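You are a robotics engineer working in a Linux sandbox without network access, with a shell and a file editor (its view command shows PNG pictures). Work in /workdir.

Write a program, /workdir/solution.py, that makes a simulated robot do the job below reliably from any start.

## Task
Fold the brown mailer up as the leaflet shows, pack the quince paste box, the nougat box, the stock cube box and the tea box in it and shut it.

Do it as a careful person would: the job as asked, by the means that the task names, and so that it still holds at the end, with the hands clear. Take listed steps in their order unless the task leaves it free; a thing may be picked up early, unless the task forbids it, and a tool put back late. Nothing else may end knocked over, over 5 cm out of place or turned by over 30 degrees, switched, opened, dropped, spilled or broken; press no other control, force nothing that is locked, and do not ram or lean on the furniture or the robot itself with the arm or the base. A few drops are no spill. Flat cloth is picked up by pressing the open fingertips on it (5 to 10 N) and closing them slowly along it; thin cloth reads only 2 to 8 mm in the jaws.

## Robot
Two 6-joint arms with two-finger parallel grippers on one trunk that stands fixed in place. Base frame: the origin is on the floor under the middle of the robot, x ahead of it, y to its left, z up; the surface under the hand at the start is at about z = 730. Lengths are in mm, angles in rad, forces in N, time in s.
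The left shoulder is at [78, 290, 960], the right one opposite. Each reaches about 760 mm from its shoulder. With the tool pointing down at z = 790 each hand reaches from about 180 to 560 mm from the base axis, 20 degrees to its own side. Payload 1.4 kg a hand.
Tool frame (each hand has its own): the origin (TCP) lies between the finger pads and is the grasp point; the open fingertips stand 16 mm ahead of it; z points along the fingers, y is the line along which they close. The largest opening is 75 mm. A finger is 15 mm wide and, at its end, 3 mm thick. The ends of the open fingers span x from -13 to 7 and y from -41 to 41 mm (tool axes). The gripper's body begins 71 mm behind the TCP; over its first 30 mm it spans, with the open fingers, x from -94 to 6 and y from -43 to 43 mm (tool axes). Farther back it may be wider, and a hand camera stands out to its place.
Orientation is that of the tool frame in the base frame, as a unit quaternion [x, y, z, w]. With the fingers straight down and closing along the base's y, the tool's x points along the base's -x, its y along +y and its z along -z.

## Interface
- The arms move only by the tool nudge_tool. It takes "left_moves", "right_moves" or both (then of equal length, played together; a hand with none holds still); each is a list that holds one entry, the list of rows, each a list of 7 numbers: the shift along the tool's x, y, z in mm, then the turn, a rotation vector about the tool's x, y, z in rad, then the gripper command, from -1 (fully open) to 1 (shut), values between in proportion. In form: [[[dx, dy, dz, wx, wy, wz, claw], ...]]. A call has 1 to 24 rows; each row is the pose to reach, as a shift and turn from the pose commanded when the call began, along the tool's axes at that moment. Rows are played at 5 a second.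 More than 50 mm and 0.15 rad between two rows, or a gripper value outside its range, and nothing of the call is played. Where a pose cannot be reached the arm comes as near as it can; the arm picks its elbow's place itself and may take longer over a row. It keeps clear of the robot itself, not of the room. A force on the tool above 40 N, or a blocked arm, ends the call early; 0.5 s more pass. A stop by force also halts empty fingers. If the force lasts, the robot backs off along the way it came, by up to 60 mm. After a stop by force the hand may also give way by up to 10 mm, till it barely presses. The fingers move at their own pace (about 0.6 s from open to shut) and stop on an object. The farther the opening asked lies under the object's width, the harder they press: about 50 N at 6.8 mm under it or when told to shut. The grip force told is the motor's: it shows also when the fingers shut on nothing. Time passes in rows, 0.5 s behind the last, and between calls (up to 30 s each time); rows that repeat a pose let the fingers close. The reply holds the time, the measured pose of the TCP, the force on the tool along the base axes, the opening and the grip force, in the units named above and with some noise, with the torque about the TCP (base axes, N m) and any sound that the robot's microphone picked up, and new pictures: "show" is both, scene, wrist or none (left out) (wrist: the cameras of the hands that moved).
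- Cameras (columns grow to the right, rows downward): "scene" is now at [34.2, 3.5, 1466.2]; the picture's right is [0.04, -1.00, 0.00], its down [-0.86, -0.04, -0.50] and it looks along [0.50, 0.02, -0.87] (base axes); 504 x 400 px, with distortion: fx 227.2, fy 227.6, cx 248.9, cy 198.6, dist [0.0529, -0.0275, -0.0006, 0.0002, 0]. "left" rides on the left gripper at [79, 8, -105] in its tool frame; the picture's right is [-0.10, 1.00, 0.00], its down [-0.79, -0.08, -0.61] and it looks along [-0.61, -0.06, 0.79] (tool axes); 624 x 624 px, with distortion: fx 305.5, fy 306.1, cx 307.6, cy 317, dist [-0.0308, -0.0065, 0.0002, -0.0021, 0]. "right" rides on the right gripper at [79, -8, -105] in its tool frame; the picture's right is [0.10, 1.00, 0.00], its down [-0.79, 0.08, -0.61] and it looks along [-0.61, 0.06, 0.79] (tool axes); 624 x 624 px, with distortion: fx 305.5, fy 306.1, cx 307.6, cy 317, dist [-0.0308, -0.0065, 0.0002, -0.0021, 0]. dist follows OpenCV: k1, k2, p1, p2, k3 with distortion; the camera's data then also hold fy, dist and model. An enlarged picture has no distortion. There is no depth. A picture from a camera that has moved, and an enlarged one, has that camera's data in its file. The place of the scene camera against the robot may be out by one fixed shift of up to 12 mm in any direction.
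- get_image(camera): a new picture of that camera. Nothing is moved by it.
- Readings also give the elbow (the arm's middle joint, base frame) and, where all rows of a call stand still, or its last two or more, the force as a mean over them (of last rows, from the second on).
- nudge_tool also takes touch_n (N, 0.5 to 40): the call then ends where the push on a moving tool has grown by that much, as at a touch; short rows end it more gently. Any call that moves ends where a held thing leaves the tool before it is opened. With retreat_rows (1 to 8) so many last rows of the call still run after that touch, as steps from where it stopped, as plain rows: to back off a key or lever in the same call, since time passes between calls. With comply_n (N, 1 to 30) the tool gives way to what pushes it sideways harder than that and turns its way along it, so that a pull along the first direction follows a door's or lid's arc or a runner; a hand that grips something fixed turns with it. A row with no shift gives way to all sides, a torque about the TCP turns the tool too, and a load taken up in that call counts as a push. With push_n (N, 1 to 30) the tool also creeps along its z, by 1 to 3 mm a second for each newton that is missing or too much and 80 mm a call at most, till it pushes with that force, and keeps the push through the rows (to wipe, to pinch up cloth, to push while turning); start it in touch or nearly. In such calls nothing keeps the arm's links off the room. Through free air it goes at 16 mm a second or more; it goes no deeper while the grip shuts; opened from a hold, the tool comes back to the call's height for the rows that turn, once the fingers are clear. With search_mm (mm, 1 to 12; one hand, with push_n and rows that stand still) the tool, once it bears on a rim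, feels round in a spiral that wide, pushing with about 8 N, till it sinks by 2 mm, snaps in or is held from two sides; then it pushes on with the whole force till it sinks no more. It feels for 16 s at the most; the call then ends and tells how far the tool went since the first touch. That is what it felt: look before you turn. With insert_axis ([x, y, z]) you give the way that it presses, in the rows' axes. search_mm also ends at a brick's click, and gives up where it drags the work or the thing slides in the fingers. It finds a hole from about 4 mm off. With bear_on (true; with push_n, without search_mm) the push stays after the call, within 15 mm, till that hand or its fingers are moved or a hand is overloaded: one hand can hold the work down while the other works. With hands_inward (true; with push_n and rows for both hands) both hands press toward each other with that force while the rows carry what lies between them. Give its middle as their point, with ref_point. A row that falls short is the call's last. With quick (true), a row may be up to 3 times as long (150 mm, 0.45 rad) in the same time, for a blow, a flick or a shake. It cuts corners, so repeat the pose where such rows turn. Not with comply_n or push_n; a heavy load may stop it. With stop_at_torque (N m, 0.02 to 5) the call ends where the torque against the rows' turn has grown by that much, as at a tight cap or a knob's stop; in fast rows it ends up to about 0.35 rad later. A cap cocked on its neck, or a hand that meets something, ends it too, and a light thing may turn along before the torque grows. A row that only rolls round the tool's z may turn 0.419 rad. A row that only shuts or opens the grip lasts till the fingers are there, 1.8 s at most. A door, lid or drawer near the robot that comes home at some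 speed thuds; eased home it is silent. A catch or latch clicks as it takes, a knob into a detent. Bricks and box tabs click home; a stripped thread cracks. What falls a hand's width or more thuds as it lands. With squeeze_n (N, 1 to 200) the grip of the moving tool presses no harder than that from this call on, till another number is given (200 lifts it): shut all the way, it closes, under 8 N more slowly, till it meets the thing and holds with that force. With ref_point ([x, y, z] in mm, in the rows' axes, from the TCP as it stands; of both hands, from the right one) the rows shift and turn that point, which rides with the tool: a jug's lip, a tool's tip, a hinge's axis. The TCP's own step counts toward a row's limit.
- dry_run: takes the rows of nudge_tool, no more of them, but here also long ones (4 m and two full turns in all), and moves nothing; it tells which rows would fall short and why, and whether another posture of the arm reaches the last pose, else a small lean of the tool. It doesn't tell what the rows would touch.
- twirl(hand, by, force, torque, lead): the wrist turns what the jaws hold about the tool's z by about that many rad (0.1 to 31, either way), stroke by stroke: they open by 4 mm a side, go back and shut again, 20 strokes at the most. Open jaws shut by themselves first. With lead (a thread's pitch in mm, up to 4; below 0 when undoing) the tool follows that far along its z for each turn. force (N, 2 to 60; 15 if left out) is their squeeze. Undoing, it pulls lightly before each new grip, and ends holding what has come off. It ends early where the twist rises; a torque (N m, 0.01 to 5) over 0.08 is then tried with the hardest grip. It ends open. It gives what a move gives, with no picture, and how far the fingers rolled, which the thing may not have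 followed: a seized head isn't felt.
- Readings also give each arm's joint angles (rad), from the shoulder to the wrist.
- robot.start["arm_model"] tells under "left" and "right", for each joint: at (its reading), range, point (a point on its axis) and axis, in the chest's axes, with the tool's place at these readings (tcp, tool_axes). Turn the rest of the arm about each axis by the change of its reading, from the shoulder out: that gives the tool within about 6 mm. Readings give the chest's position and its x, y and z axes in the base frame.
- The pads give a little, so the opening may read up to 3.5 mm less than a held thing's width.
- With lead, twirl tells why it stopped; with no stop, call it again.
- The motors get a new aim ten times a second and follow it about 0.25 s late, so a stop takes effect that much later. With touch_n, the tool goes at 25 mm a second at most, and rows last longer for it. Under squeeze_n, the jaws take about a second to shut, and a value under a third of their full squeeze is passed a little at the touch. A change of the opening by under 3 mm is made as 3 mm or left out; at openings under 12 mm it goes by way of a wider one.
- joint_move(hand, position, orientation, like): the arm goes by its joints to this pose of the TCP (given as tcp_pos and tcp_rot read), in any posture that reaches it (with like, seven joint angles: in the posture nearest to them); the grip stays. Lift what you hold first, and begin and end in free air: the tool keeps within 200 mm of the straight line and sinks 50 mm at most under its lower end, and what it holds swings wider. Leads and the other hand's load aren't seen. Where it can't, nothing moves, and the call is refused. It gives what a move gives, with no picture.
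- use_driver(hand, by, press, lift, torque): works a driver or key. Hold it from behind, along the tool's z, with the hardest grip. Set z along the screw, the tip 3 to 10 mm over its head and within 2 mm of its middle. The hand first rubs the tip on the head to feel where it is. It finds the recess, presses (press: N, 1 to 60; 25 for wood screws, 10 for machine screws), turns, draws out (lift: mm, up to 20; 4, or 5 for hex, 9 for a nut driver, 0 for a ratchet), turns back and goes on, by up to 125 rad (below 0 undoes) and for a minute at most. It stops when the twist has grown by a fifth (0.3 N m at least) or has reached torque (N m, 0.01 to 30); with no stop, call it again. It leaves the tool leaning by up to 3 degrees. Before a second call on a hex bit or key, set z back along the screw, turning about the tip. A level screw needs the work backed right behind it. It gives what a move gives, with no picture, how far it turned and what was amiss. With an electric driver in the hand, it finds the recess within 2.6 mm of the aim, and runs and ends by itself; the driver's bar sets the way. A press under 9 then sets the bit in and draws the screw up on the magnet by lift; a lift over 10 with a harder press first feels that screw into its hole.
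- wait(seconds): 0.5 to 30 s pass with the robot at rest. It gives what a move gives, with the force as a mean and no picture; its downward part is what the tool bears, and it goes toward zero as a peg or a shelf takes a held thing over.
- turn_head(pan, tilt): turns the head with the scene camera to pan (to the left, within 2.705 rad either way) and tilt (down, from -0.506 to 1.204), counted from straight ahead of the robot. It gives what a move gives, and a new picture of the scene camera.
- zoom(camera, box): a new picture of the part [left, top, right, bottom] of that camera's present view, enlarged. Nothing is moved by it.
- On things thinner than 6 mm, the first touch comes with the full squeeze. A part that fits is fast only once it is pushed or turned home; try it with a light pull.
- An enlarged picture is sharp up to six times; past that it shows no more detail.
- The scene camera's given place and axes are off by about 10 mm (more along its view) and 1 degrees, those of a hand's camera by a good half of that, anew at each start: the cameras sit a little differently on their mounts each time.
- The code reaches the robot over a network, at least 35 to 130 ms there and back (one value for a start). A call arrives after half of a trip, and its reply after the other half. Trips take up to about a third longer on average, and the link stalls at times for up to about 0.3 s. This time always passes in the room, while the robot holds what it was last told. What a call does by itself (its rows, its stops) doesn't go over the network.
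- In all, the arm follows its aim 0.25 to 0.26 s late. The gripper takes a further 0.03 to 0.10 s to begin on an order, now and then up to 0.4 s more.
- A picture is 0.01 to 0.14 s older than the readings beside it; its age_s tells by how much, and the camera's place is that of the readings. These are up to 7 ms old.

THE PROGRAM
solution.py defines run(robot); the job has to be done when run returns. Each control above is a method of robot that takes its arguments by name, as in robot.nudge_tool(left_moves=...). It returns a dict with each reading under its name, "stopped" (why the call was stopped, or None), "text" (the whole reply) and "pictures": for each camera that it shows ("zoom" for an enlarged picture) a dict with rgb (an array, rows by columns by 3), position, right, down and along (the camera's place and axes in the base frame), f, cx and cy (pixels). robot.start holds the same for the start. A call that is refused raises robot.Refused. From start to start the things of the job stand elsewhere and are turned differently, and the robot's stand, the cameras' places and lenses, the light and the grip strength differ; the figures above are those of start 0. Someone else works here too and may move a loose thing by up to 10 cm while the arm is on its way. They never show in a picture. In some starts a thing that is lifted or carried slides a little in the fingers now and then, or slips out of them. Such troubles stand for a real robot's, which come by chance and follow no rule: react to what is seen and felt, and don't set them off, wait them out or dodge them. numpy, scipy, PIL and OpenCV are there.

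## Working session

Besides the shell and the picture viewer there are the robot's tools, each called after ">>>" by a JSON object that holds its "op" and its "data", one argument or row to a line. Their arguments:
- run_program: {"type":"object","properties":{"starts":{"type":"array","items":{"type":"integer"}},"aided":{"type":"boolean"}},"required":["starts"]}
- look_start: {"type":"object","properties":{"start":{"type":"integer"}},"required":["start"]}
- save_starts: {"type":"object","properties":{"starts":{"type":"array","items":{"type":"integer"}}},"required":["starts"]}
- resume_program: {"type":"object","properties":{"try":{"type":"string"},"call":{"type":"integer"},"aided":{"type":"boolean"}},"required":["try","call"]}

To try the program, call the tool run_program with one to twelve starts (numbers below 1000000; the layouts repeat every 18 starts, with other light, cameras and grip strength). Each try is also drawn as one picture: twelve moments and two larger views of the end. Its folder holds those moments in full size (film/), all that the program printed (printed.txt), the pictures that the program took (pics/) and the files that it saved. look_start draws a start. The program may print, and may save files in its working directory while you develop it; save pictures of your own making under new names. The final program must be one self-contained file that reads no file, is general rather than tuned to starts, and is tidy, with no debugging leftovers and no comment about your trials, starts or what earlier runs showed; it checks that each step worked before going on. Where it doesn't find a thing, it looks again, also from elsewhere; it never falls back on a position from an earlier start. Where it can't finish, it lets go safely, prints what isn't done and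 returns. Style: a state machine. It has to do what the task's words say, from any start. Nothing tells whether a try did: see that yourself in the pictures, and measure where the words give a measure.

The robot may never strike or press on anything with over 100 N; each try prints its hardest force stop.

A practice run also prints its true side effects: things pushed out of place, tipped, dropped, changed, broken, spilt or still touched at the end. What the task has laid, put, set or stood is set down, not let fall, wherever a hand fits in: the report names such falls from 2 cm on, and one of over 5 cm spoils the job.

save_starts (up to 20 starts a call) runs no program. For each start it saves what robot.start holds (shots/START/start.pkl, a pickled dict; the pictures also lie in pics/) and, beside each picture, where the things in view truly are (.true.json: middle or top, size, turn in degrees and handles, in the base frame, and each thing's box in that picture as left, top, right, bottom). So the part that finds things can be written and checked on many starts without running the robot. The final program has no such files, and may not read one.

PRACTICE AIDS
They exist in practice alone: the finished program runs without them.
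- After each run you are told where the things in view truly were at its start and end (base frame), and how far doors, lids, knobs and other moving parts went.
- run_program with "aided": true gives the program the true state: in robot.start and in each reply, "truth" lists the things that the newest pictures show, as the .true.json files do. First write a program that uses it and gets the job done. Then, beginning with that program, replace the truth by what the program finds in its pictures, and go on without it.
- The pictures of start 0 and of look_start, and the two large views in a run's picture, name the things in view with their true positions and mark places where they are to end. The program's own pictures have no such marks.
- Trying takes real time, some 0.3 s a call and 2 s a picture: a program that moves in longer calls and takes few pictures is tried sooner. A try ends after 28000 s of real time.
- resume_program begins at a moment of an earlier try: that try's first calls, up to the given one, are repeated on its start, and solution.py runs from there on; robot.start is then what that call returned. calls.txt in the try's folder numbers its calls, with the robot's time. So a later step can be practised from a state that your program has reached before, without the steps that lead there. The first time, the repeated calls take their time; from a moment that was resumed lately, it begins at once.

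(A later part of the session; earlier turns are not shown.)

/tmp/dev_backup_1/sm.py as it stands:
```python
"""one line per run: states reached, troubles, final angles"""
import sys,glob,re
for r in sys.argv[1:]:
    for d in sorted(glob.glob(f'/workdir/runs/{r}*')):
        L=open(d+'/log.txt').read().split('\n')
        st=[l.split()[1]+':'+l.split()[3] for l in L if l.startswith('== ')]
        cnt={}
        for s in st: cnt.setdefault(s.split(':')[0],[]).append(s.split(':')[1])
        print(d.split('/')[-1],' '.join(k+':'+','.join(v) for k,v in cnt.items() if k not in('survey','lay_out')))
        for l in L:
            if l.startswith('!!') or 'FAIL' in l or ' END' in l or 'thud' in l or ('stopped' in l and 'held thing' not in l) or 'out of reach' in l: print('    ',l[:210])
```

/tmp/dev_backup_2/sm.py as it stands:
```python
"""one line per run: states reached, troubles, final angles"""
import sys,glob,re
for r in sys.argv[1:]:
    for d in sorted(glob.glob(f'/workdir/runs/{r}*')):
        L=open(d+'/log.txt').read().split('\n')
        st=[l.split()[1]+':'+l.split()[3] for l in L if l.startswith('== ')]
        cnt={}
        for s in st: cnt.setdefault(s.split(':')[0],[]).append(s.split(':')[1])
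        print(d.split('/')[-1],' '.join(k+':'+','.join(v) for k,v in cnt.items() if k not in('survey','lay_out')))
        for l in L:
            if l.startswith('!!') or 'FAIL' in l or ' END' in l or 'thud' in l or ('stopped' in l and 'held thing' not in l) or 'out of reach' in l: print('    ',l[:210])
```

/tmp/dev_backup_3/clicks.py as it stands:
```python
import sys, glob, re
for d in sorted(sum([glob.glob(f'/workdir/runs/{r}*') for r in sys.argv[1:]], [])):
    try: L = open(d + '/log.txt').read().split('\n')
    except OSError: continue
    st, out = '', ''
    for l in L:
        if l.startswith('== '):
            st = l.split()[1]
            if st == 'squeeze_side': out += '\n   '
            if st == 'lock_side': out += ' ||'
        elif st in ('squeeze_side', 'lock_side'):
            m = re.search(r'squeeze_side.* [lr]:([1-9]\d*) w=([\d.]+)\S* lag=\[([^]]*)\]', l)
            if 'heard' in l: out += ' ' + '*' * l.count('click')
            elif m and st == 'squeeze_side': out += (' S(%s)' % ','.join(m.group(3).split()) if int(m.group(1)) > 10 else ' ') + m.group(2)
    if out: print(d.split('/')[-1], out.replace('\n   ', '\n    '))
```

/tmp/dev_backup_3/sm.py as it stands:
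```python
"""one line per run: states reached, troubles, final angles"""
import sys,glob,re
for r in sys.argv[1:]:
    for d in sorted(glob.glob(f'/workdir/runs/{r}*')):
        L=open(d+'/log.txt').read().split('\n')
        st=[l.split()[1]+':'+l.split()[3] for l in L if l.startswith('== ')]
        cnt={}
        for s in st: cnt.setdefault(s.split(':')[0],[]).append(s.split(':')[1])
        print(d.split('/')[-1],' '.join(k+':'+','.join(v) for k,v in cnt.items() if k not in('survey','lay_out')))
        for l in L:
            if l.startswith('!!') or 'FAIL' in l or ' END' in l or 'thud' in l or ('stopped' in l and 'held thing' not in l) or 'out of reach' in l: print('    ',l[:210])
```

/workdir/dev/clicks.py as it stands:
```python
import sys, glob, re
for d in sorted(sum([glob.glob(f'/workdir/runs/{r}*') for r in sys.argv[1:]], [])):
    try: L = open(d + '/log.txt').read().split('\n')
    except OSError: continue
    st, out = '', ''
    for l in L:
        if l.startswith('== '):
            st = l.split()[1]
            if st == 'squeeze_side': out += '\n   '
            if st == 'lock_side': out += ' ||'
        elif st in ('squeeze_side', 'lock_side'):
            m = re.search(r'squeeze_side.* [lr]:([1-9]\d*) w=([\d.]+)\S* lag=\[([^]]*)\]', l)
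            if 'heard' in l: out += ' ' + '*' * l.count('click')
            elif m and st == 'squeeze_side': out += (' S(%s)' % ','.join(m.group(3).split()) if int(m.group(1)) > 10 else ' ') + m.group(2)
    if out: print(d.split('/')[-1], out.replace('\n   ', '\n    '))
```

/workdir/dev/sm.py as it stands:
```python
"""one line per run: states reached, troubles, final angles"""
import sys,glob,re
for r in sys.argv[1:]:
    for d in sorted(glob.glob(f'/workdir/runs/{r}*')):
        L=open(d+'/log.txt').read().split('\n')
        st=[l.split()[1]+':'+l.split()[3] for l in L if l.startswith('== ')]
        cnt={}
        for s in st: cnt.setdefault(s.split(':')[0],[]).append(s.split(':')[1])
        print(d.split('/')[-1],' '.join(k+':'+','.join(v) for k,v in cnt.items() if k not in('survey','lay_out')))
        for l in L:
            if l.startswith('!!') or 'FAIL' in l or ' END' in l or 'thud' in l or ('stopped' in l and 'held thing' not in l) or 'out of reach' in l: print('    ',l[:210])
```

>>> {"op": "run_program", "data": {
  "starts": [72,73,74,76,78,79],
  "aided": true
}}

```text
start 72: the program ran to its end; ended at 764 s after 369 calls; force stops 0; side effects: none; picture: runs/138_start72/film.png
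truly, at the start (base frame, mm): brown mailer middle [421.0, 82.0, 731.0], turned -114.0 degrees; quince paste box middle [622.0, 265.0, 739.0], turned 128.0 degrees; brown mailer inside top [425.0, 80.0, 733.0], turned -114.0 degrees; nougat box middle [327.0, -226.0, 739.0], turned -121.0 degrees; stock cube box middle [480.0, 389.0, 739.0], turned 26.0 degrees; tea box middle [563.0, -260.0, 739.0], turned 83.0 degrees; brown mailer left front ear middle [393.0, 225.0, 731.0], turned to -0.0 degrees (shut 90.0, open 0.0); brown mailer front wall middle [343.0, 116.0, 731.0], turned to 0.0 degrees (shut 90.0, open 0.0); brown mailer left outer wall middle [472.0, 198.0, 731.0], turned to -0.0 degrees (shut 90.0, open 0.0); brown mailer left wall top middle [485.0, 227.0, 731.0], turned to 0.0 degrees (shut 90.0, open 0.0); brown mailer left inner wall middle [498.0, 256.0, 731.0], turned to 0.0 degrees (shut 90.0, open 0.0); brown mailer left back ear middle [546.0, 157.0, 731.0], turned to 0.0 degrees (shut 90.0, open 0.0); brown mailer right front ear middle [296.0, 6.0, 731.0], turned to -0.0 degrees (shut 90.0, open 0.0); brown mailer right inner wall middle [344.0, -92.0, 731.0], turned to 0.0 degrees (shut 90.0, open 0.0); brown mailer right wall top middle [357.0, -64.0, 731.0], turned to 0.0 degrees (shut 90.0, open 0.0); brown mailer right outer wall middle [370.0, -34.0, 731.0], turned to -0.0 degrees (shut 90.0, open 0.0)
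truly, at the end (base frame, mm): brown mailer middle [414.0, 6.0, 731.0], turned -91.0 degrees; stock cube box middle [442.0, 1.0, 761.0], turned -91.0 degrees; brown mailer left wall top middle [415.0, 101.0, 788.0], turned to 91.7 degrees (shut 90.0, open 0.0); brown mailer right wall top middle [413.0, -89.0, 788.0], turned to 92.5 degrees (shut 90.0, open 0.0); brown mailer right front ear middle [380.0, -89.0, 759.0], turned to 89.5 degrees (shut 90.0, open 0.0); brown mailer left outer wall middle [415.0, 105.0, 760.0], turned to 89.5 degrees (shut 90.0, open 0.0); brown mailer right outer wall middle [412.0, -92.0, 760.0], turned to 89.5 degrees (shut 90.0, open 0.0); brown mailer left inner wall middle [414.0, 98.0, 760.0], turned to 87.5 degrees (shut 90.0, open 0.0); brown mailer right inner wall middle [413.0, -85.0, 760.0], turned to 86.8 degrees (shut 90.0, open 0.0); brown mailer left lid wing middle [415.0, 94.0, 765.0], turned to 88.9 degrees (shut 90.0, open 0.0); brown mailer right lid wing middle [413.0, -81.0, 765.0], turned to 88.9 degrees (shut 90.0, open 0.0)
truly, parts that move: brown mailer left front ear turns from 90 (shut) to 0 (open) degrees: -0 at the start, -0 to 93.4 on the way, 89.5 at the end; brown mailer front wall turns from 90 (shut) to 0 (open) degrees: 0 at the start, -2.9 to 120.4 on the way, 89.1 at the end; brown mailer left outer wall turns from 90 (shut) to 0 (open) degrees: -0 at the start, -2.3 to 90.6 on the way, 89.5 at the end; brown mailer left wall top turns from 90 (shut) to 0 (open) degrees: 0 at the start, 0 to 92.8 on the way, 91.7 at the end; brown mailer left inner wall turns from 90 (shut) to 0 (open) degrees: 0 at the start, 0 to 108.8 on the way, 87.5 at the end; brown mailer left back ear turns from 90 (shut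) to 0 (open) degrees: 0 at the start, 0 to 92.2 on the way, 89.5 at the end; brown mailer right front ear turns from 90 (shut) to 0 (open) degrees: -0 at the start, -0 to 93 on the way, 89.5 at the end; brown mailer right inner wall turns from 90 (shut) to 0 (open) degrees: 0 at the start, -0.1 to 101.7 on the way, 86.8 at the end
The mailer is folded, packed and shut.

start 73: the program ran to its end; ended at 813 s after 420 calls; force stops 0; side effects: none; picture: runs/138_start73/film.png
truly, at the start (base frame, mm): brown mailer middle [349.0, -27.0, 731.0], turned -55.0 degrees; quince paste box middle [424.0, 271.0, 739.0], turned -38.0 degrees; brown mailer inside top [353.0, -25.0, 733.0], turned -55.0 degrees; nougat box middle [302.0, -347.0, 739.0], turned -103.0 degrees; stock cube box middle [315.0, 303.0, 739.0], turned 126.0 degrees; tea box middle [489.0, -282.0, 739.0], turned 179.0 degrees; brown mailer left back ear middle [348.0, 119.0, 731.0], turned to 0.0 degrees (shut 90.0, open 0.0); brown mailer left lid wing middle [425.0, 159.0, 731.0], turned to 0.0 degrees (shut 90.0, open 0.0); brown mailer right front ear middle [351.0, -173.0, 731.0], turned to -0.0 degrees (shut 90.0, open 0.0); brown mailer front wall middle [280.0, -76.0, 731.0], turned to 0.0 degrees (shut 90.0, open 0.0); brown mailer left wall top middle [257.0, 103.0, 731.0], turned to 0.0 degrees (shut 90.0, open 0.0); brown mailer left outer wall middle [276.0, 77.0, 731.0], turned to -0.0 degrees (shut 90.0, open 0.0); brown mailer left inner wall middle [239.0, 128.0, 731.0], turned to 0.0 degrees (shut 90.0, open 0.0); brown mailer right outer wall middle [423.0, -130.0, 731.0], turned to -0.0 degrees (shut 90.0, open 0.0); brown mailer back wall middle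 [419.0, 22.0, 731.0], turned to -0.0 degrees (shut 90.0, open 0.0); brown mailer lid middle [487.0, 71.0, 731.0], turned to -0.0 degrees (shut 90.0, open 0.0)
truly, at the end (base frame, mm): brown mailer middle [404.0, 1.0, 731.0], turned -92.0 degrees; stock cube box middle [433.0, -4.0, 761.0], turned -92.0 degrees; tea box middle [407.0, -32.0, 742.0], turned 178.0 degrees; brown mailer left wall top middle [409.0, 142.0, 773.0], turned to 53.8 degrees (shut 90.0, open 0.0); brown mailer left inner wall middle [408.0, 117.0, 789.0], turned to 57.4 degrees (shut 90.0, open 0.0); brown mailer left outer wall middle [408.0, 121.0, 750.0], turned to 41.2 degrees (shut 90.0, open 0.0); brown mailer right wall top middle [401.0, -94.0, 789.0], turned to 90.2 degrees (shut 90.0, open 0.0); brown mailer left front ear middle [375.0, 99.0, 759.0], turned to 84.5 degrees (shut 90.0, open 0.0); brown mailer right front ear middle [369.0, -93.0, 759.0], turned to 89.5 degrees (shut 90.0, open 0.0); brown mailer right outer wall middle [401.0, -98.0, 760.0], turned to 89.5 degrees (shut 90.0, open 0.0); brown mailer right lid wing middle [399.0, -86.0, 772.0], turned to 89.4 degrees (shut 90.0, open 0.0); brown mailer right inner wall middle [401.0, -90.0, 760.0], turned to 89.1 degrees (shut 90.0, open 0.0); brown mailer left lid wing middle [405.0, 88.0, 772.0], turned to 89.9 degrees (shut 90.0, open 0.0)
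truly, parts that move: brown mailer left back ear turns from 90 (shut) to 0 (open) degrees: 0 at the start, -95.9 to 161.7 on the way, 84.1 at the end; brown mailer left lid wing turns from 90 (shut) to 0 (open) degrees: 0 at the start, -3.3 to 164.5 on the way, 89.9 at the end; brown mailer right front ear turns from 90 (shut) to 0 (open) degrees: -0 at the start, -0 to 92.5 on the way, 89.5 at the end; brown mailer front wall turns from 90 (shut) to 0 (open) degrees: 0 at the start, -2.1 to 121.1 on the way, 89 at the end; brown mailer left wall top turns from 90 (shut) to 0 (open) degrees: 0 at the start, 0 to 98.4 on the way, 53.8 at the end; brown mailer left outer wall turns from 90 (shut) to 0 (open) degrees: -0 at the start, -3 to 90.5 on the way, 41.2 at the end; brown mailer left inner wall turns from 90 (shut) to 0 (open) degrees: 0 at the start, 0 to 104.4 on the way, 57.4 at the end; brown mailer right outer wall turns from 90 (shut) to 0 (open) degrees: -0 at the start, -2 to 90.5 on the way, 89.5 at the end
The mailer is folded, packed and shut.

start 74: the program ran to its end; ended at 746 s after 375 calls; force stops 0; side effects: none; picture: runs/138_start74/film.png
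truly, at the start (base frame, mm): brown mailer middle [437.0, -49.0, 731.0], turned -47.0 degrees; quince paste box middle [552.0, 295.0, 739.0], turned 179.0 degrees; brown mailer inside top [440.0, -46.0, 733.0], turned -47.0 degrees; nougat box middle [373.0, -368.0, 739.0], turned 141.0 degrees; stock cube box middle [420.0, 352.0, 739.0], turned -148.0 degrees; tea box middle [556.0, -388.0, 739.0], turned -171.0 degrees; brown mailer left inner wall middle [306.0, 89.0, 731.0], turned to 0.0 degrees (shut 90.0, open 0.0); brown mailer left wall top middle [328.0, 67.0, 731.0], turned to 0.0 degrees (shut 90.0, open 0.0); brown mailer left outer wall middle [350.0, 43.0, 731.0], turned to -0.0 degrees (shut 90.0, open 0.0); brown mailer front wall middle [375.0, -107.0, 731.0], turned to 0.0 degrees (shut 90.0, open 0.0); brown mailer left back ear middle [415.0, 96.0, 731.0], turned to 0.0 degrees (shut 90.0, open 0.0); brown mailer right front ear middle [458.0, -193.0, 731.0], turned to -0.0 degrees (shut 90.0, open 0.0); brown mailer left front ear middle [294.0, -19.0, 731.0], turned to -0.0 degrees (shut 90.0, open 0.0); brown mailer left lid wing middle [486.0, 146.0, 731.0], turned to 0.0 degrees (shut 90.0, open 0.0); brown mailer right outer wall middle [524.0, -141.0, 731.0], turned to -0.0 degrees (shut 90.0, open 0.0); brown mailer right wall top middle [546.0, -164.0, 731.0], turned to 0.0 degrees (shut 90.0, open 0.0)
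truly, at the end (base frame, mm): brown mailer middle [406.0, -4.0, 731.0], turned -91.0 degrees; stock cube box middle [434.0, -11.0, 761.0], turned 89.0 degrees; brown mailer right wall top middle [405.0, -99.0, 788.0], turned to 91.5 degrees (shut 90.0, open 0.0); brown mailer left wall top middle [406.0, 91.0, 788.0], turned to 92.1 degrees (shut 90.0, open 0.0); brown mailer right front ear middle [373.0, -99.0, 759.0], turned to 89.5 degrees (shut 90.0, open 0.0); brown mailer right outer wall middle [405.0, -102.0, 760.0], turned to 89.5 degrees (shut 90.0, open 0.0); brown mailer left outer wall middle [407.0, 95.0, 760.0], turned to 89.5 degrees (shut 90.0, open 0.0); brown mailer right inner wall middle [405.0, -95.0, 760.0], turned to 87.8 degrees (shut 90.0, open 0.0); brown mailer right lid wing middle [405.0, -91.0, 765.0], turned to 88.9 degrees (shut 90.0, open 0.0); brown mailer left inner wall middle [406.0, 88.0, 760.0], turned to 87.2 degrees (shut 90.0, open 0.0); brown mailer left lid wing middle [407.0, 84.0, 765.0], turned to 89.2 degrees (shut 90.0, open 0.0)
truly, parts that move: brown mailer left inner wall turns from 90 (shut) to 0 (open) degrees: 0 at the start, -0.1 to 109 on the way, 87.2 at the end; brown mailer left wall top turns from 90 (shut) to 0 (open) degrees: 0 at the start, -0.1 to 98.3 on the way, 92.1 at the end; brown mailer left outer wall turns from 90 (shut) to 0 (open) degrees: -0 at the start, -0.6 to 90.5 on the way, 89.5 at the end; brown mailer front wall turns from 90 (shut) to 0 (open) degrees: 0 at the start, -3.5 to 120.8 on the way, 89.1 at the end; brown mailer left back ear turns from 90 (shut) to 0 (open) degrees: 0 at the start, -97 to 158.8 on the way, 89.5 at the end; brown mailer right front ear turns from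 90 (shut) to 0 (open) degrees: -0 at the start, -0 to 90.8 on the way, 89.5 at the end; brown mailer left front ear turns from 90 (shut) to 0 (open) degrees: -0 at the start, -0 to 93.2 on the way, 89.5 at the end; brown mailer left lid wing turns from 90 (shut) to 0 (open) degrees: 0 at the start, -3.4 to 162.8 on the way, 89.2 at the end
The mailer is folded, packed and shut.

start 76: the program ran to its end; ended at 770 s after 381 calls; force stops 0; side effects: none; picture: runs/138_start76/film.png
truly, at the start (base frame, mm): brown mailer middle [420.0, -18.0, 731.0], turned 135.0 degrees; quince paste box middle [510.0, 369.0, 739.0], turned 177.0 degrees; brown mailer inside top [417.0, -21.0, 733.0], turned 135.0 degrees; nougat box middle [420.0, -336.0, 739.0], turned 80.0 degrees; stock cube box middle [382.0, 404.0, 739.0], turned 110.0 degrees; tea box middle [584.0, -266.0, 739.0], turned -46.0 degrees; brown mailer right front ear middle [394.0, 126.0, 731.0], turned to -0.0 degrees (shut 90.0, open 0.0); brown mailer right inner wall middle [285.0, 117.0, 731.0], turned to 0.0 degrees (shut 90.0, open 0.0); brown mailer right wall top middle [307.0, 94.0, 731.0], turned to 0.0 degrees (shut 90.0, open 0.0); brown mailer right outer wall middle [330.0, 72.0, 731.0], turned to -0.0 degrees (shut 90.0, open 0.0); brown mailer lid middle [300.0, -137.0, 731.0], turned to -0.0 degrees (shut 90.0, open 0.0); brown mailer back wall middle [359.0, -78.0, 731.0], turned to -0.0 degrees (shut 90.0, open 0.0); brown mailer tuck flap middle [244.0, -193.0, 731.0], turned to -0.0 degrees (shut 90.0, open 0.0); brown mailer left lid wing middle [376.0, -214.0, 731.0], turned to 0.0 degrees (shut 90.0, open 0.0); brown mailer right lid wing middle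 [223.0, -61.0, 731.0], turned to 0.0 degrees (shut 90.0, open 0.0); brown mailer left back ear middle [445.0, -162.0, 731.0], turned to 0.0 degrees (shut 90.0, open 0.0)
truly, at the end (base frame, mm): brown mailer middle [403.0, -3.0, 731.0], turned -91.0 degrees; stock cube box middle [432.0, -2.0, 761.0], turned -91.0 degrees; brown mailer right wall top middle [401.0, -98.0, 788.0], turned to 92.4 degrees (shut 90.0, open 0.0); brown mailer left wall top middle [405.0, 92.0, 788.0], turned to 91.2 degrees (shut 90.0, open 0.0); brown mailer right front ear middle [369.0, -98.0, 759.0], turned to 89.5 degrees (shut 90.0, open 0.0); brown mailer right outer wall middle [401.0, -102.0, 760.0], turned to 89.5 degrees (shut 90.0, open 0.0); brown mailer left front ear middle [373.0, 93.0, 759.0], turned to 89.5 degrees (shut 90.0, open 0.0); brown mailer left outer wall middle [405.0, 95.0, 760.0], turned to 89.5 degrees (shut 90.0, open 0.0); brown mailer right inner wall middle [401.0, -95.0, 760.0], turned to 86.9 degrees (shut 90.0, open 0.0); brown mailer right lid wing middle [401.0, -90.0, 765.0], turned to 90.2 degrees (shut 90.0, open 0.0); brown mailer left inner wall middle [405.0, 88.0, 760.0], turned to 88.1 degrees (shut 90.0, open 0.0); brown mailer left lid wing middle [405.0, 84.0, 765.0], turned to 88.9 degrees (shut 90.0, open 0.0)
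truly, parts that move: brown mailer right front ear turns from 90 (shut) to 0 (open) degrees: -0 at the start, -0 to 93.4 on the way, 89.5 at the end; brown mailer right inner wall turns from 90 (shut) to 0 (open) degrees: 0 at the start, 0 to 105.9 on the way, 86.9 at the end; brown mailer right wall top turns from 90 (shut) to 0 (open) degrees: 0 at the start, 0 to 98.2 on the way, 92.4 at the end; brown mailer right outer wall turns from 90 (shut) to 0 (open) degrees: -0 at the start, -9.2 to 90.5 on the way, 89.5 at the end; brown mailer lid turns from 90 (shut) to 0 (open) degrees: -0 at the start, -1.5 to 91.1 on the way, 91 at the end; brown mailer back wall turns from 90 (shut) to 0 (open) degrees: -0 at the start, -0.1 to 139.1 on the way, 91.3 at the end; brown mailer tuck flap turns from 90 (shut) to 0 (open) degrees: -0 at the start, -0.1 to 141 on the way, 88.6 at the end; brown mailer left lid wing turns from 90 (shut) to 0 (open) degrees: 0 at the start, -1.3 to 163.3 on the way, 88.9 at the end
The mailer is folded, packed and shut.

start 78: the program ran to its end; ended at 782 s after 379 calls; force stops 0; side effects: none; picture: runs/138_start78/film.png
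truly, at the start (base frame, mm): brown mailer middle [396.0, -54.0, 731.0], turned -60.0 degrees; quince paste box middle [379.0, 304.0, 739.0], turned 24.0 degrees; brown mailer inside top [399.0, -52.0, 733.0], turned -60.0 degrees; nougat box middle [272.0, -411.0, 739.0], turned -127.0 degrees; stock cube box middle [447.0, 176.0, 739.0], turned 44.0 degrees; tea box middle [555.0, -279.0, 739.0], turned -140.0 degrees; brown mailer left wall top middle [317.0, 84.0, 731.0], turned to 0.0 degrees (shut 90.0, open 0.0); brown mailer left inner wall middle [302.0, 111.0, 731.0], turned to 0.0 degrees (shut 90.0, open 0.0); brown mailer left outer wall middle [333.0, 56.0, 731.0], turned to -0.0 degrees (shut 90.0, open 0.0); brown mailer left back ear middle [409.0, 91.0, 731.0], turned to 0.0 degrees (shut 90.0, open 0.0); brown mailer left front ear middle [264.0, 8.0, 731.0], turned to -0.0 degrees (shut 90.0, open 0.0); brown mailer right front ear middle [383.0, -200.0, 731.0], turned to -0.0 degrees (shut 90.0, open 0.0); brown mailer left lid wing middle [490.0, 124.0, 731.0], turned to 0.0 degrees (shut 90.0, open 0.0); brown mailer front wall middle [322.0, -96.0, 731.0], turned to 0.0 degrees (shut 90.0, open 0.0); brown mailer back wall middle [470.0, -12.0, 731.0], turned to -0.0 degrees (shut 90.0, open 0.0); brown mailer right outer wall middle [459.0, -164.0, 731.0], turned to -0.0 degrees (shut 90.0, open 0.0)
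truly, at the end (base frame, mm): brown mailer middle [398.0, -7.0, 731.0], turned -93.0 degrees; stock cube box middle [426.0, -16.0, 761.0], turned -93.0 degrees; brown mailer right wall top middle [394.0, -102.0, 788.0], turned to 91.3 degrees (shut 90.0, open 0.0); brown mailer right front ear middle [362.0, -101.0, 759.0], turned to 89.5 degrees (shut 90.0, open 0.0); brown mailer right outer wall middle [393.0, -105.0, 760.0], turned to 89.5 degrees (shut 90.0, open 0.0); brown mailer left wall top middle [402.0, 88.0, 788.0], turned to 92.4 degrees (shut 90.0, open 0.0); brown mailer right inner wall middle [394.0, -98.0, 760.0], turned to 88.0 degrees (shut 90.0, open 0.0); brown mailer left front ear middle [370.0, 90.0, 759.0], turned to 89.5 degrees (shut 90.0, open 0.0); brown mailer right lid wing middle [394.0, -94.0, 765.0], turned to 88.9 degrees (shut 90.0, open 0.0); brown mailer left outer wall middle [402.0, 92.0, 760.0], turned to 89.5 degrees (shut 90.0, open 0.0)
truly, parts that move: brown mailer left wall top turns from 90 (shut) to 0 (open) degrees: 0 at the start, 0 to 98.4 on the way, 92.4 at the end; brown mailer left inner wall turns from 90 (shut) to 0 (open) degrees: 0 at the start, 0 to 100.5 on the way, 86.9 at the end; brown mailer left outer wall turns from 90 (shut) to 0 (open) degrees: -0 at the start, -8.2 to 90.4 on the way, 89.5 at the end; brown mailer left back ear turns from 90 (shut) to 0 (open) degrees: 0 at the start, -92.6 to 162 on the way, 89.5 at the end; brown mailer left front ear turns from 90 (shut) to 0 (open) degrees: -0 at the start, -0 to 90 on the way, 89.5 at the end; brown mailer right front ear turns from 90 (shut) to 0 (open) degrees: -0 at the start, -0 to 92.5 on the way, 89.5 at the end; brown mailer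 left lid wing turns from 90 (shut) to 0 (open) degrees: 0 at the start, -2.8 to 162 on the way, 88.9 at the end; brown mailer front wall turns from 90 (shut) to 0 (open) degrees: 0 at the start, -2.4 to 120.6 on the way, 89.1 at the end
The mailer is folded, packed and shut.

start 79: the program ran to its end; ended at 784 s after 380 calls; force stops 0; side effects: none; picture: runs/138_start79/film.png
truly, at the start (base frame, mm): brown mailer middle [301.0, 64.0, 731.0], turned -81.0 degrees; quince paste box middle [429.0, 278.0, 739.0], turned 59.0 degrees; brown mailer inside top [305.0, 64.0, 733.0], turned -81.0 degrees; nougat box middle [249.0, -258.0, 739.0], turned -63.0 degrees; stock cube box middle [259.0, 338.0, 739.0], turned -106.0 degrees; tea box middle [422.0, -253.0, 739.0], turned -63.0 degrees; brown mailer right wall top middle [326.0, -93.0, 731.0], turned to 0.0 degrees (shut 90.0, open 0.0); brown mailer right inner wall middle [331.0, -124.0, 731.0], turned to 0.0 degrees (shut 90.0, open 0.0); brown mailer right outer wall middle [321.0, -62.0, 731.0], turned to -0.0 degrees (shut 90.0, open 0.0); brown mailer right front ear middle [238.0, -68.0, 731.0], turned to -0.0 degrees (shut 90.0, open 0.0); brown mailer left back ear middle [365.0, 195.0, 731.0], turned to 0.0 degrees (shut 90.0, open 0.0); brown mailer right back ear middle [403.0, -41.0, 731.0], turned to 0.0 degrees (shut 90.0, open 0.0); brown mailer left lid wing middle [451.0, 197.0, 731.0], turned to 0.0 degrees (shut 90.0, open 0.0); brown mailer left inner wall middle [271.0, 252.0, 731.0], turned to 0.0 degrees (shut 90.0, open 0.0); brown mailer left wall top middle [276.0, 221.0, 731.0], turned to 0.0 degrees (shut 90.0, open 0.0); brown mailer left outer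 wall middle [281.0, 189.0, 731.0], turned to -0.0 degrees (shut 90.0, open 0.0)
truly, at the end (base frame, mm): brown mailer middle [407.0, 2.0, 731.0], turned -93.0 degrees; stock cube box middle [436.0, -5.0, 761.0], turned 87.0 degrees; brown mailer right wall top middle [403.0, -93.0, 788.0], turned to 91.6 degrees (shut 90.0, open 0.0); brown mailer left wall top middle [412.0, 97.0, 788.0], turned to 92.4 degrees (shut 90.0, open 0.0); brown mailer left front ear middle [380.0, 99.0, 759.0], turned to 89.5 degrees (shut 90.0, open 0.0); brown mailer right front ear middle [371.0, -91.0, 759.0], turned to 89.5 degrees (shut 90.0, open 0.0); brown mailer right outer wall middle [403.0, -96.0, 760.0], turned to 89.5 degrees (shut 90.0, open 0.0); brown mailer left outer wall middle [412.0, 100.0, 760.0], turned to 89.5 degrees (shut 90.0, open 0.0); brown mailer left inner wall middle [412.0, 93.0, 760.0], turned to 86.9 degrees (shut 90.0, open 0.0); brown mailer right inner wall middle [403.0, -89.0, 760.0], turned to 87.7 degrees (shut 90.0, open 0.0); brown mailer left lid wing middle [412.0, 89.0, 765.0], turned to 88.9 degrees (shut 90.0, open 0.0); brown mailer right lid wing middle [403.0, -85.0, 765.0], turned to 88.9 degrees (shut 90.0, open 0.0)
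truly, parts that move: brown mailer right wall top turns from 90 (shut) to 0 (open) degrees: 0 at the start, 0 to 92.7 on the way, 91.6 at the end; brown mailer right inner wall turns from 90 (shut) to 0 (open) degrees: 0 at the start, 0 to 105.1 on the way, 87.7 at the end; brown mailer right outer wall turns from 90 (shut) to 0 (open) degrees: -0 at the start, -2.2 to 90.7 on the way, 89.5 at the end; brown mailer right front ear turns from 90 (shut) to 0 (open) degrees: -0 at the start, -0 to 93.6 on the way, 89.5 at the end; brown mailer left back ear turns from 90 (shut) to 0 (open) degrees: 0 at the start, -96.7 to 160.3 on the way, 89.5 at the end; brown mailer right back ear turns from 90 (shut) to 0 (open) degrees: 0 at the start, 0 to 93 on the way, 89.5 at the end; brown mailer left lid wing turns from 90 (shut) to 0 (open) degrees: 0 at the start, -3.5 to 163.8 on the way, 88.9 at the end; brown mailer left inner wall turns from 90 (shut) to 0 (open) degrees: 0 at the start, 0 to 104.2 on the way, 86.9 at the end
The mailer is folded, packed and shut.
```

```bash
cd /workdir/dev; python3 sm.py 138_start73; python3 clicks.py 138; grep -n "" ../runs/138_start73/log.txt | awk '/== squeeze_side/{c++} c>=1' | grep -v agree | sed -n 1,75p | cut -c1-230
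```

```text
138_start73 calibrate:6,17 clear:29,44,59,74,89 place:97,108,116 lift:117 walls:126 prop:135 ears:145,203 raise_side:161,217 roll_side:168,224 squeeze_side:169,225 lock_side:186,236 pack:266,283,298,316,348 wings:348,372,393 tuck:393 crease:400 shut:404
     [420] END [404.0, 1.0, 731.0] -92.0 0 Lfe=84 Linner=57 Louter=41 Ltop=54 Lwing=90 Rfe=90 Rinner=89 Router=90 Rtop=90 Rwing=89
138_start72 
     24.4 23.1 20.3 17.3 13.4 ** S(-8,-11,-14)13.3 30.2 ||
     24.4 22.8 21.1 18.7 15.0 ** S(3,-5,-4)12.7 29.6 ||
138_start73 
     24.3 22.5 19.2 15.0 12.6 ** S(5,-7,-11)12.9 30.0 ||
     24.0 23.1 20.7 16.8 14.1 ** S(-3,-3,-4)12.6 29.7 ||
138_start74 
     23.8 22.0 19.4 15.1 12.6 ** S(5,-8,-14)12.6 29.5 ||
     24.5 22.7 20.2 17.3 14.0 ** S(-5,-4,1)10.8 29.5 ||
138_start76 
     24.8 22.0 19.8 16.1 12.9 ** S(-7,-8,-15)13.0 30.0 ||
     24.6 23.7 21.2 17.8 13.8 ** S(8,-6,-13)13.7 29.6 ||
138_start78 
     24.5 20.9 18.7 15.8 11.9 ** S(4,-7,-12)13.0 29.9 ||
     24.5 20.9 19.8 15.8 ** 13.0 29.9 ||
138_start79 
     25.0 22.8 21.0 17.8 14.0 ** S(7,-8,-13)13.6 29.6 ||
     24.8 22.8 20.6 17.6 14.4 ** S(-9,-7,-11)13.6 29.6 ||
150:== squeeze_side call 169 t=335 cpu=16
151:[170]   squeeze_side l:0 w=2.1/60 lag=[-1 -2 -2] F=[ 0  0 13] r:4 w=24.3/1 lag=[  2 -12  -4] F=[ 2 -3  0]
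152:   <171> stopped in row 4 (right hand): the held thing left the tool; the commanded pose is now the measured one
153:[174]   squeeze_side l:0 w=2.1/60 lag=[-2 -1 -2] F=[ 2  0 12] r:4 w=22.5/6 lag=[-3 -9 -1] F=[ 1 -2  2]
154:   <175> stopped in row 4 (right hand): the held thing left the tool; the commanded pose is now the measured one
155:[178]   squeeze_side l:0 w=2.1/60 lag=[-2 -1 -2] F=[-1 -1 13] r:4 w=19.2/2 lag=[-1 -4 -2] F=[-1  1  0]
156:[179]   squeeze_side l:0 w=2.1/60 lag=[-2 -1 -2] F=[ 0  0 14] r:4 w=15.0/6 lag=[-2 -4 -1] F=[1 0 0]
157:   <180> stopped in row 3 (right hand): the held thing left the tool; the commanded pose is now the measured one
158:[183]   squeeze_side l:0 w=2.1/60 lag=[-2  0 -2] F=[ 1  0 14] r:4 w=12.6/3 lag=[-2 -4 -1] F=[-2 -1 -2]
159:   <184> heard: click, click
160:[184]   squeeze_side l:0 w=2.1/60 lag=[ 4  0 -2] F=[ 0 -1 14] r:17 w=12.9/6 lag=[  5  -7 -11] F=[ 3 -1 -2]
161:[185]   squeeze_side l:0 w=2.1/60 lag=[ 4  0 -2] F=[ 2  0 14] r:5 w=30.0/0 lag=[ 3 -1 -3] F=[-1  2 -2]
162:[186]   locate [435.    3.2] turn 3.4 d=7.6 share=0.85 back=85 lid=5 | true [432.0, 4.0, 734.0] -86.0 2 front=87 Rbe=90 Rfe=90 Rinner=100 Router=90 Rtop=80
163:== lock_side call 186 t=357 cpu=16
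164:[187]   approach l:0 w=2.1/60 lag=[ 4  0 -2] F=[ 3  1 13] r:1 w=0.0/46 lag=[ 1 -1 -1] F=[ 0 -2  0]
165:[188]   lock_side l:0 w=2.1/60 lag=[ 4  0 -2] F=[ 2  1 12] r:4 w=0.0/46 lag=[ 0  0 -1] F=[0 0 1]
166:[189]   lock_side l:0 w=2.1/60 lag=[ 4  0 -3] F=[ 3  2 12] r:8 w=0.0/46 lag=[ 0 -3  1] F=[ 1 -1  8]
167:[190]   lock_side l:0 w=2.1/60 lag=[ 4  0 -3] F=[ 1  0 14] r:12 w=0.0/46 lag=[ 3 -2 -2] F=[-1  0 -2]
168:[191]   lock_side l:0 w=2.1/60 lag=[ 4  0 -3] F=[ 0  0 13] r:4 w=0.0/46 lag=[1 1 3] F=[0 1 2]
169:[192]   lock_side l:0 w=2.1/60 lag=[ 4  0 -3] F=[ 2  0 12] r:8 w=0.0/46 lag=[-1 -4  1] F=[ 1 -1  9]
170:[193]   lock_side l:0 w=2.1/60 lag=[ 4  0 -3] F=[ 1  0 13] r:12 w=0.0/46 lag=[ 3 -3 -7] F=[ 0 -1 -1]
171:[194]   lock_side l:0 w=2.1/60 lag=[ 4  0 -3] F=[ 1  1 13] r:4 w=0.0/46 lag=[-1  0 -2] F=[ 0 -1  1]
172:[195]   lock_side l:0 w=2.1/60 lag=[ 4  0 -3] F=[ 1  0 13] r:8 w=0.0/46 lag=[-1 -5 -2] F=[0 0 8]
173:[196]   lock_side l:0 w=2.1/60 lag=[ 4 -1 -3] F=[ 0  0 13] r:12 w=0.0/46 lag=[ 1 -1 -1] F=[-1  2 -2]
174:[197]   lock_side l:0 w=2.1/60 lag=[ 4 -1 -3] F=[ 1  1 13] r:4 w=0.0/46 lag=[-1  0  0] F=[ 0 -1  1]
175:[198]   lock_side l:0 w=2.1/60 lag=[ 4 -1 -3] F=[ 1  0 13] r:8 w=0.0/45 lag=[  1 -10 -12] F=[-1  0  2]
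176:[199]   lock_side l:0 w=2.1/60 lag=[ 4 -1 -3] F=[ 1  1 13] r:4 w=0.0/46 lag=[ 1 -2 -1] F=[ 1  0 -1]
177:[200]   park l:0 w=2.1/60 lag=[ 4 -1 -3] F=[ 1  1 13] r:15 w=75.0/0 lag=[-1  0  1] F=[1 3 1]
178:[201]   let_go l:7 w=30.3/0 lag=[ 1 -1 -1] F=[ 0  0 -2]
179:[202]   park l:18 w=75.0/0 lag=[ 0 -2  0] F=[ 3 -2  0]
180:[203]   locate [435.    3.3] turn 3.1 d=0.6 share=0.80 back=87 lid=1 | true [433.0, 5.0, 731.0] -87.0 0 Rfe=90 Rtop=93
181:== ears call 203 t=393 cpu=17
182:[204]   approach r:16 w=39.9/0 lag=[ 1  0 -1] F=[0 0 1]
183:[205]   locate [434.7   3.1] turn 2.9 d=0.5 share=0.81 back=89 lid=-1 | true [433.0, 5.0, 731.0] -87.0 0 back=88 front=87 Rbe=90 Rfe=90 Rinner=87 Router=90 Rtop=93
184:[206]   take_hold r:11 w=2.1/60 lag=[ 1 -1 -1] F=[ 0 -1  1]
185:[207]   take_hold r:1 w=2.1/60 lag=[ 1 -2 -1] F=[ 1 -3  2]
186:[208]   slide r:7 w=2.1/60 lag=[ 2 -2  0] F=[1 0 1]
187:[209]   ears r:2 w=2.1/60 lag=[ 2 -5 -3] F=[ 0  0 11]
188:[210]   locate [422.4  -1.5] turn 7.8 d=3.0 share=0.83 back=89 lid=-0 | true [420.0, 0.0, 732.0] -82.0 0 back=88 front=90 Rbe=90 Rfe=90 Rinner=87 Router=90 Rtop=92
189:[211]   approach l:12 w=0.0/46 lag=[0 0 0] F=[ 0 -4  0] r:0 w=2.1/60 lag=[ 2 -5 -3] F=[-2  0 11]
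190:[213]   fold_ear l:33 w=0.0/46 lag=[-1  0  0] F=[ 1  0 -2] r:0 w=2.1/60 lag=[ 4 -4 -3] F=[ 1  0 13]
191:[214]   approach l:3 w=0.0/46 lag=[-1 -1  0] F=[ 1  2 -2] r:0 w=2.1/60 lag=[ 4 -4 -3] F=[ 1  0 12]
192:[216]   fold_ear l:27 w=0.0/46 lag=[-1 -2 -3] F=[ 1  1 -1] r:0 w=2.1/60 lag=[ 4 -5 -3] F=[ 0 -1 14]
193:[217]   locate [426.   -6.3] turn 6.1 d=7.3 share=0.87 back=88 lid=1 | true [424.0, -5.0, 731.0] -84.0 0 front=90 Lfe=84 Rbe=90 Rfe=90 Rinner=87 Router=90 Rtop=92
194:== raise_side call 217 t=423 cpu=18
195:[218]   raise_side l:9 w=0.0/46 lag=[-1  1  0] F=[ 1 -2  1] r:5 w=2.1/60 lag=[ 2 -4 -3] F=[ 0  1 -1]
196:[219]   raise_side l:6 w=0.0/46 lag=[-2 -2 -2] F=[-2  2 -2]
197:[220]   raise_side l:4 w=0.0/45 lag=[-3 -1 -4] F=[-1  1 -3] r:9 w=2.1/60 lag=[ 2 -6 -3] F=[ 1  0 14]
198:[221]   locate [423.8  -9. ] turn 5.8 d=3.5 share=0.78 left outer=17 left inner=5 back=87 lid=3 | true [422.0, -7.0, 733.0] -84.0 2 front=90 Lfe=84 Linner=7 Louter=15 Ltop=8 Rbe=90 Rfe=90 Rinner=87 Router=90 Rtop=92
199:[222]   stand_side l:15 w=0.0/47 lag=[ 0  0 -1] F=[-3  0  0] r:0 w=2.1/60 lag=[ 2 -6 -3] F=[ 2  0 15]
200:[223]   stand_side l:0 w=0.0/46 lag=[ 0  0 -1] F=[-3 -1 -1] r:2 w=2.1/60 lag=[ 2 -3 -3] F=[ 0  0 13]
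201:[224]   locate [423.9 -10.6] turn 5.8 d=1.7 share=0.82 back=88 lid=1 | true [422.0, -8.0, 732.0] -84.0 1 front=89 Lfe=90 Linner=4 Louter=90 Ltop=6 Rfe=90 Rinner=87 Router=90 Rtop=92
202:== roll_side call 224 t=435 cpu=19
203:[225]   straddle_side l:24 w=27.9/1 lag=[-3 -7 -7] F=[-2 -2  4] r:0 w=2.1/60 lag=[ 2 -3 -3] F=[-1  1 14]
204:== squeeze_side call 225 t=441 cpu=19
205:[226]   squeeze_side l:4 w=24.0/2 lag=[-2 -6  1] F=[-2 -3  2] r:0 w=2.1/60 lag=[ 2 -3 -3] F=[ 0  0 13]
206:[227]   squeeze_side l:4 w=23.1/11 lag=[ 3 -3  4] F=[-3 -2  2] r:0 w=2.1/60 lag=[ 2 -3 -3] F=[-1  0 13]
207:[228]   squeeze_side l:4 w=20.7/18 lag=[ 3 -1  5] F=[-2 -1  4] r:0 w=2.1/60 lag=[ 2 -3 -3] F=[-1  1 13]
208:[229]   squeeze_side l:4 w=16.8/11 lag=[ 3 -1  5] F=[-1 -2  3] r:0 w=2.1/59 lag=[ 2 -3 -3] F=[-1  0 13]
209:[230]   squeeze_side l:4 w=14.1/14 lag=[4 0 5] F=[ 0 -1  2] r:0 w=2.1/60 lag=[ 2 -3 -3] F=[-1  1 14]
210:   <231> heard: click, click | stopped in row 21 (left hand): the held thing left the tool; the commanded pose is now the measured one
211:[234]   squeeze_side l:17 w=12.6/1 lag=[-3 -3 -4] F=[-1  1 -2] r:0 w=2.1/60 lag=[-2 -3 -2] F=[-2  0 12]
212:[235]   squeeze_side l:5 w=29.7/0 lag=[ 0 -1 -1] F=[-1  1 -1] r:0 w=2.1/60 lag=[-1 -3 -2] F=[-1  0 13]
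213:[236]   locate [425.  -10.5] turn 4.9 d=1.8 share=0.91 back=89 lid=1 | true [421.0, -3.0, 735.0] -84.0 2 front=90 Lbe=90 Lfe=90 Linner=94 Louter=90 Ltop=86 Rfe=90 Rinner=87 Router=90 Rtop=92
214:== lock_side call 236 t=458 cpu=19
215:[237]   approach l:1 w=0.0/46 lag=[ 0 -1  1] F=[ 2  3 -1] r:0 w=2.1/60 lag=[-1 -3 -2] F=[-1  0 13]
216:[238]   lock_side l:4 w=0.0/46 lag=[ 0 -1  2] F=[ 1 -1  1] r:0 w=2.1/60 lag=[-1 -3 -2] F=[-3  0 13]
217:[239]   lock_side l:8 w=0.0/46 lag=[ 0 -1  1] F=[ 0 -1  9] r:0 w=2.1/60 lag=[ 0 -4 -3] F=[-3  1 11]
218:[240]   lock_side l:12 w=0.0/47 lag=[ -2  -1 -17] F=[ 2  1 -8] r:0 w=2.1/61 lag=[-2 -5 -2] F=[-1  0 11]
219:[241]   lock_side l:4 w=0.0/47 lag=[ -3  -3 -10] F=[-1  0 -2] r:0 w=2.1/60 lag=[-2 -5 -2] F=[-1  0 12]
220:[242]   lock_side l:8 w=0.0/48 lag=[-2 -5 -2] F=[1 0 6] r:0 w=2.1/60 lag=[-1 -6 -3] F=[-2  1 12]
221:[243]   lock_side l:12 w=0.0/47 lag=[ -4  -6 -15] F=[ 1  2 -9] r:0 w=2.1/60 lag=[-3 -6 -2] F=[ 1  0 11]
222:[244]   lock_side l:4 w=0.0/47 lag=[-6 -7 -7] F=[-1 -1 -4] r:0 w=2.1/60 lag=[-3 -6 -2] F=[ 0  1 13]
223:[245]   lock_side l:8 w=0.0/47 lag=[-3 -4 -2] F=[-1  0  3] r:0 w=2.1/60 lag=[-1 -6 -3] F=[-2  0 12]
224:[246]   lock_side l:12 w=0.0/47 lag=[ -6  -6 -14] F=[ 1  0 -9] r:0 w=2.1/60 lag=[-3 -7 -2] F=[ 0  0 12]
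```

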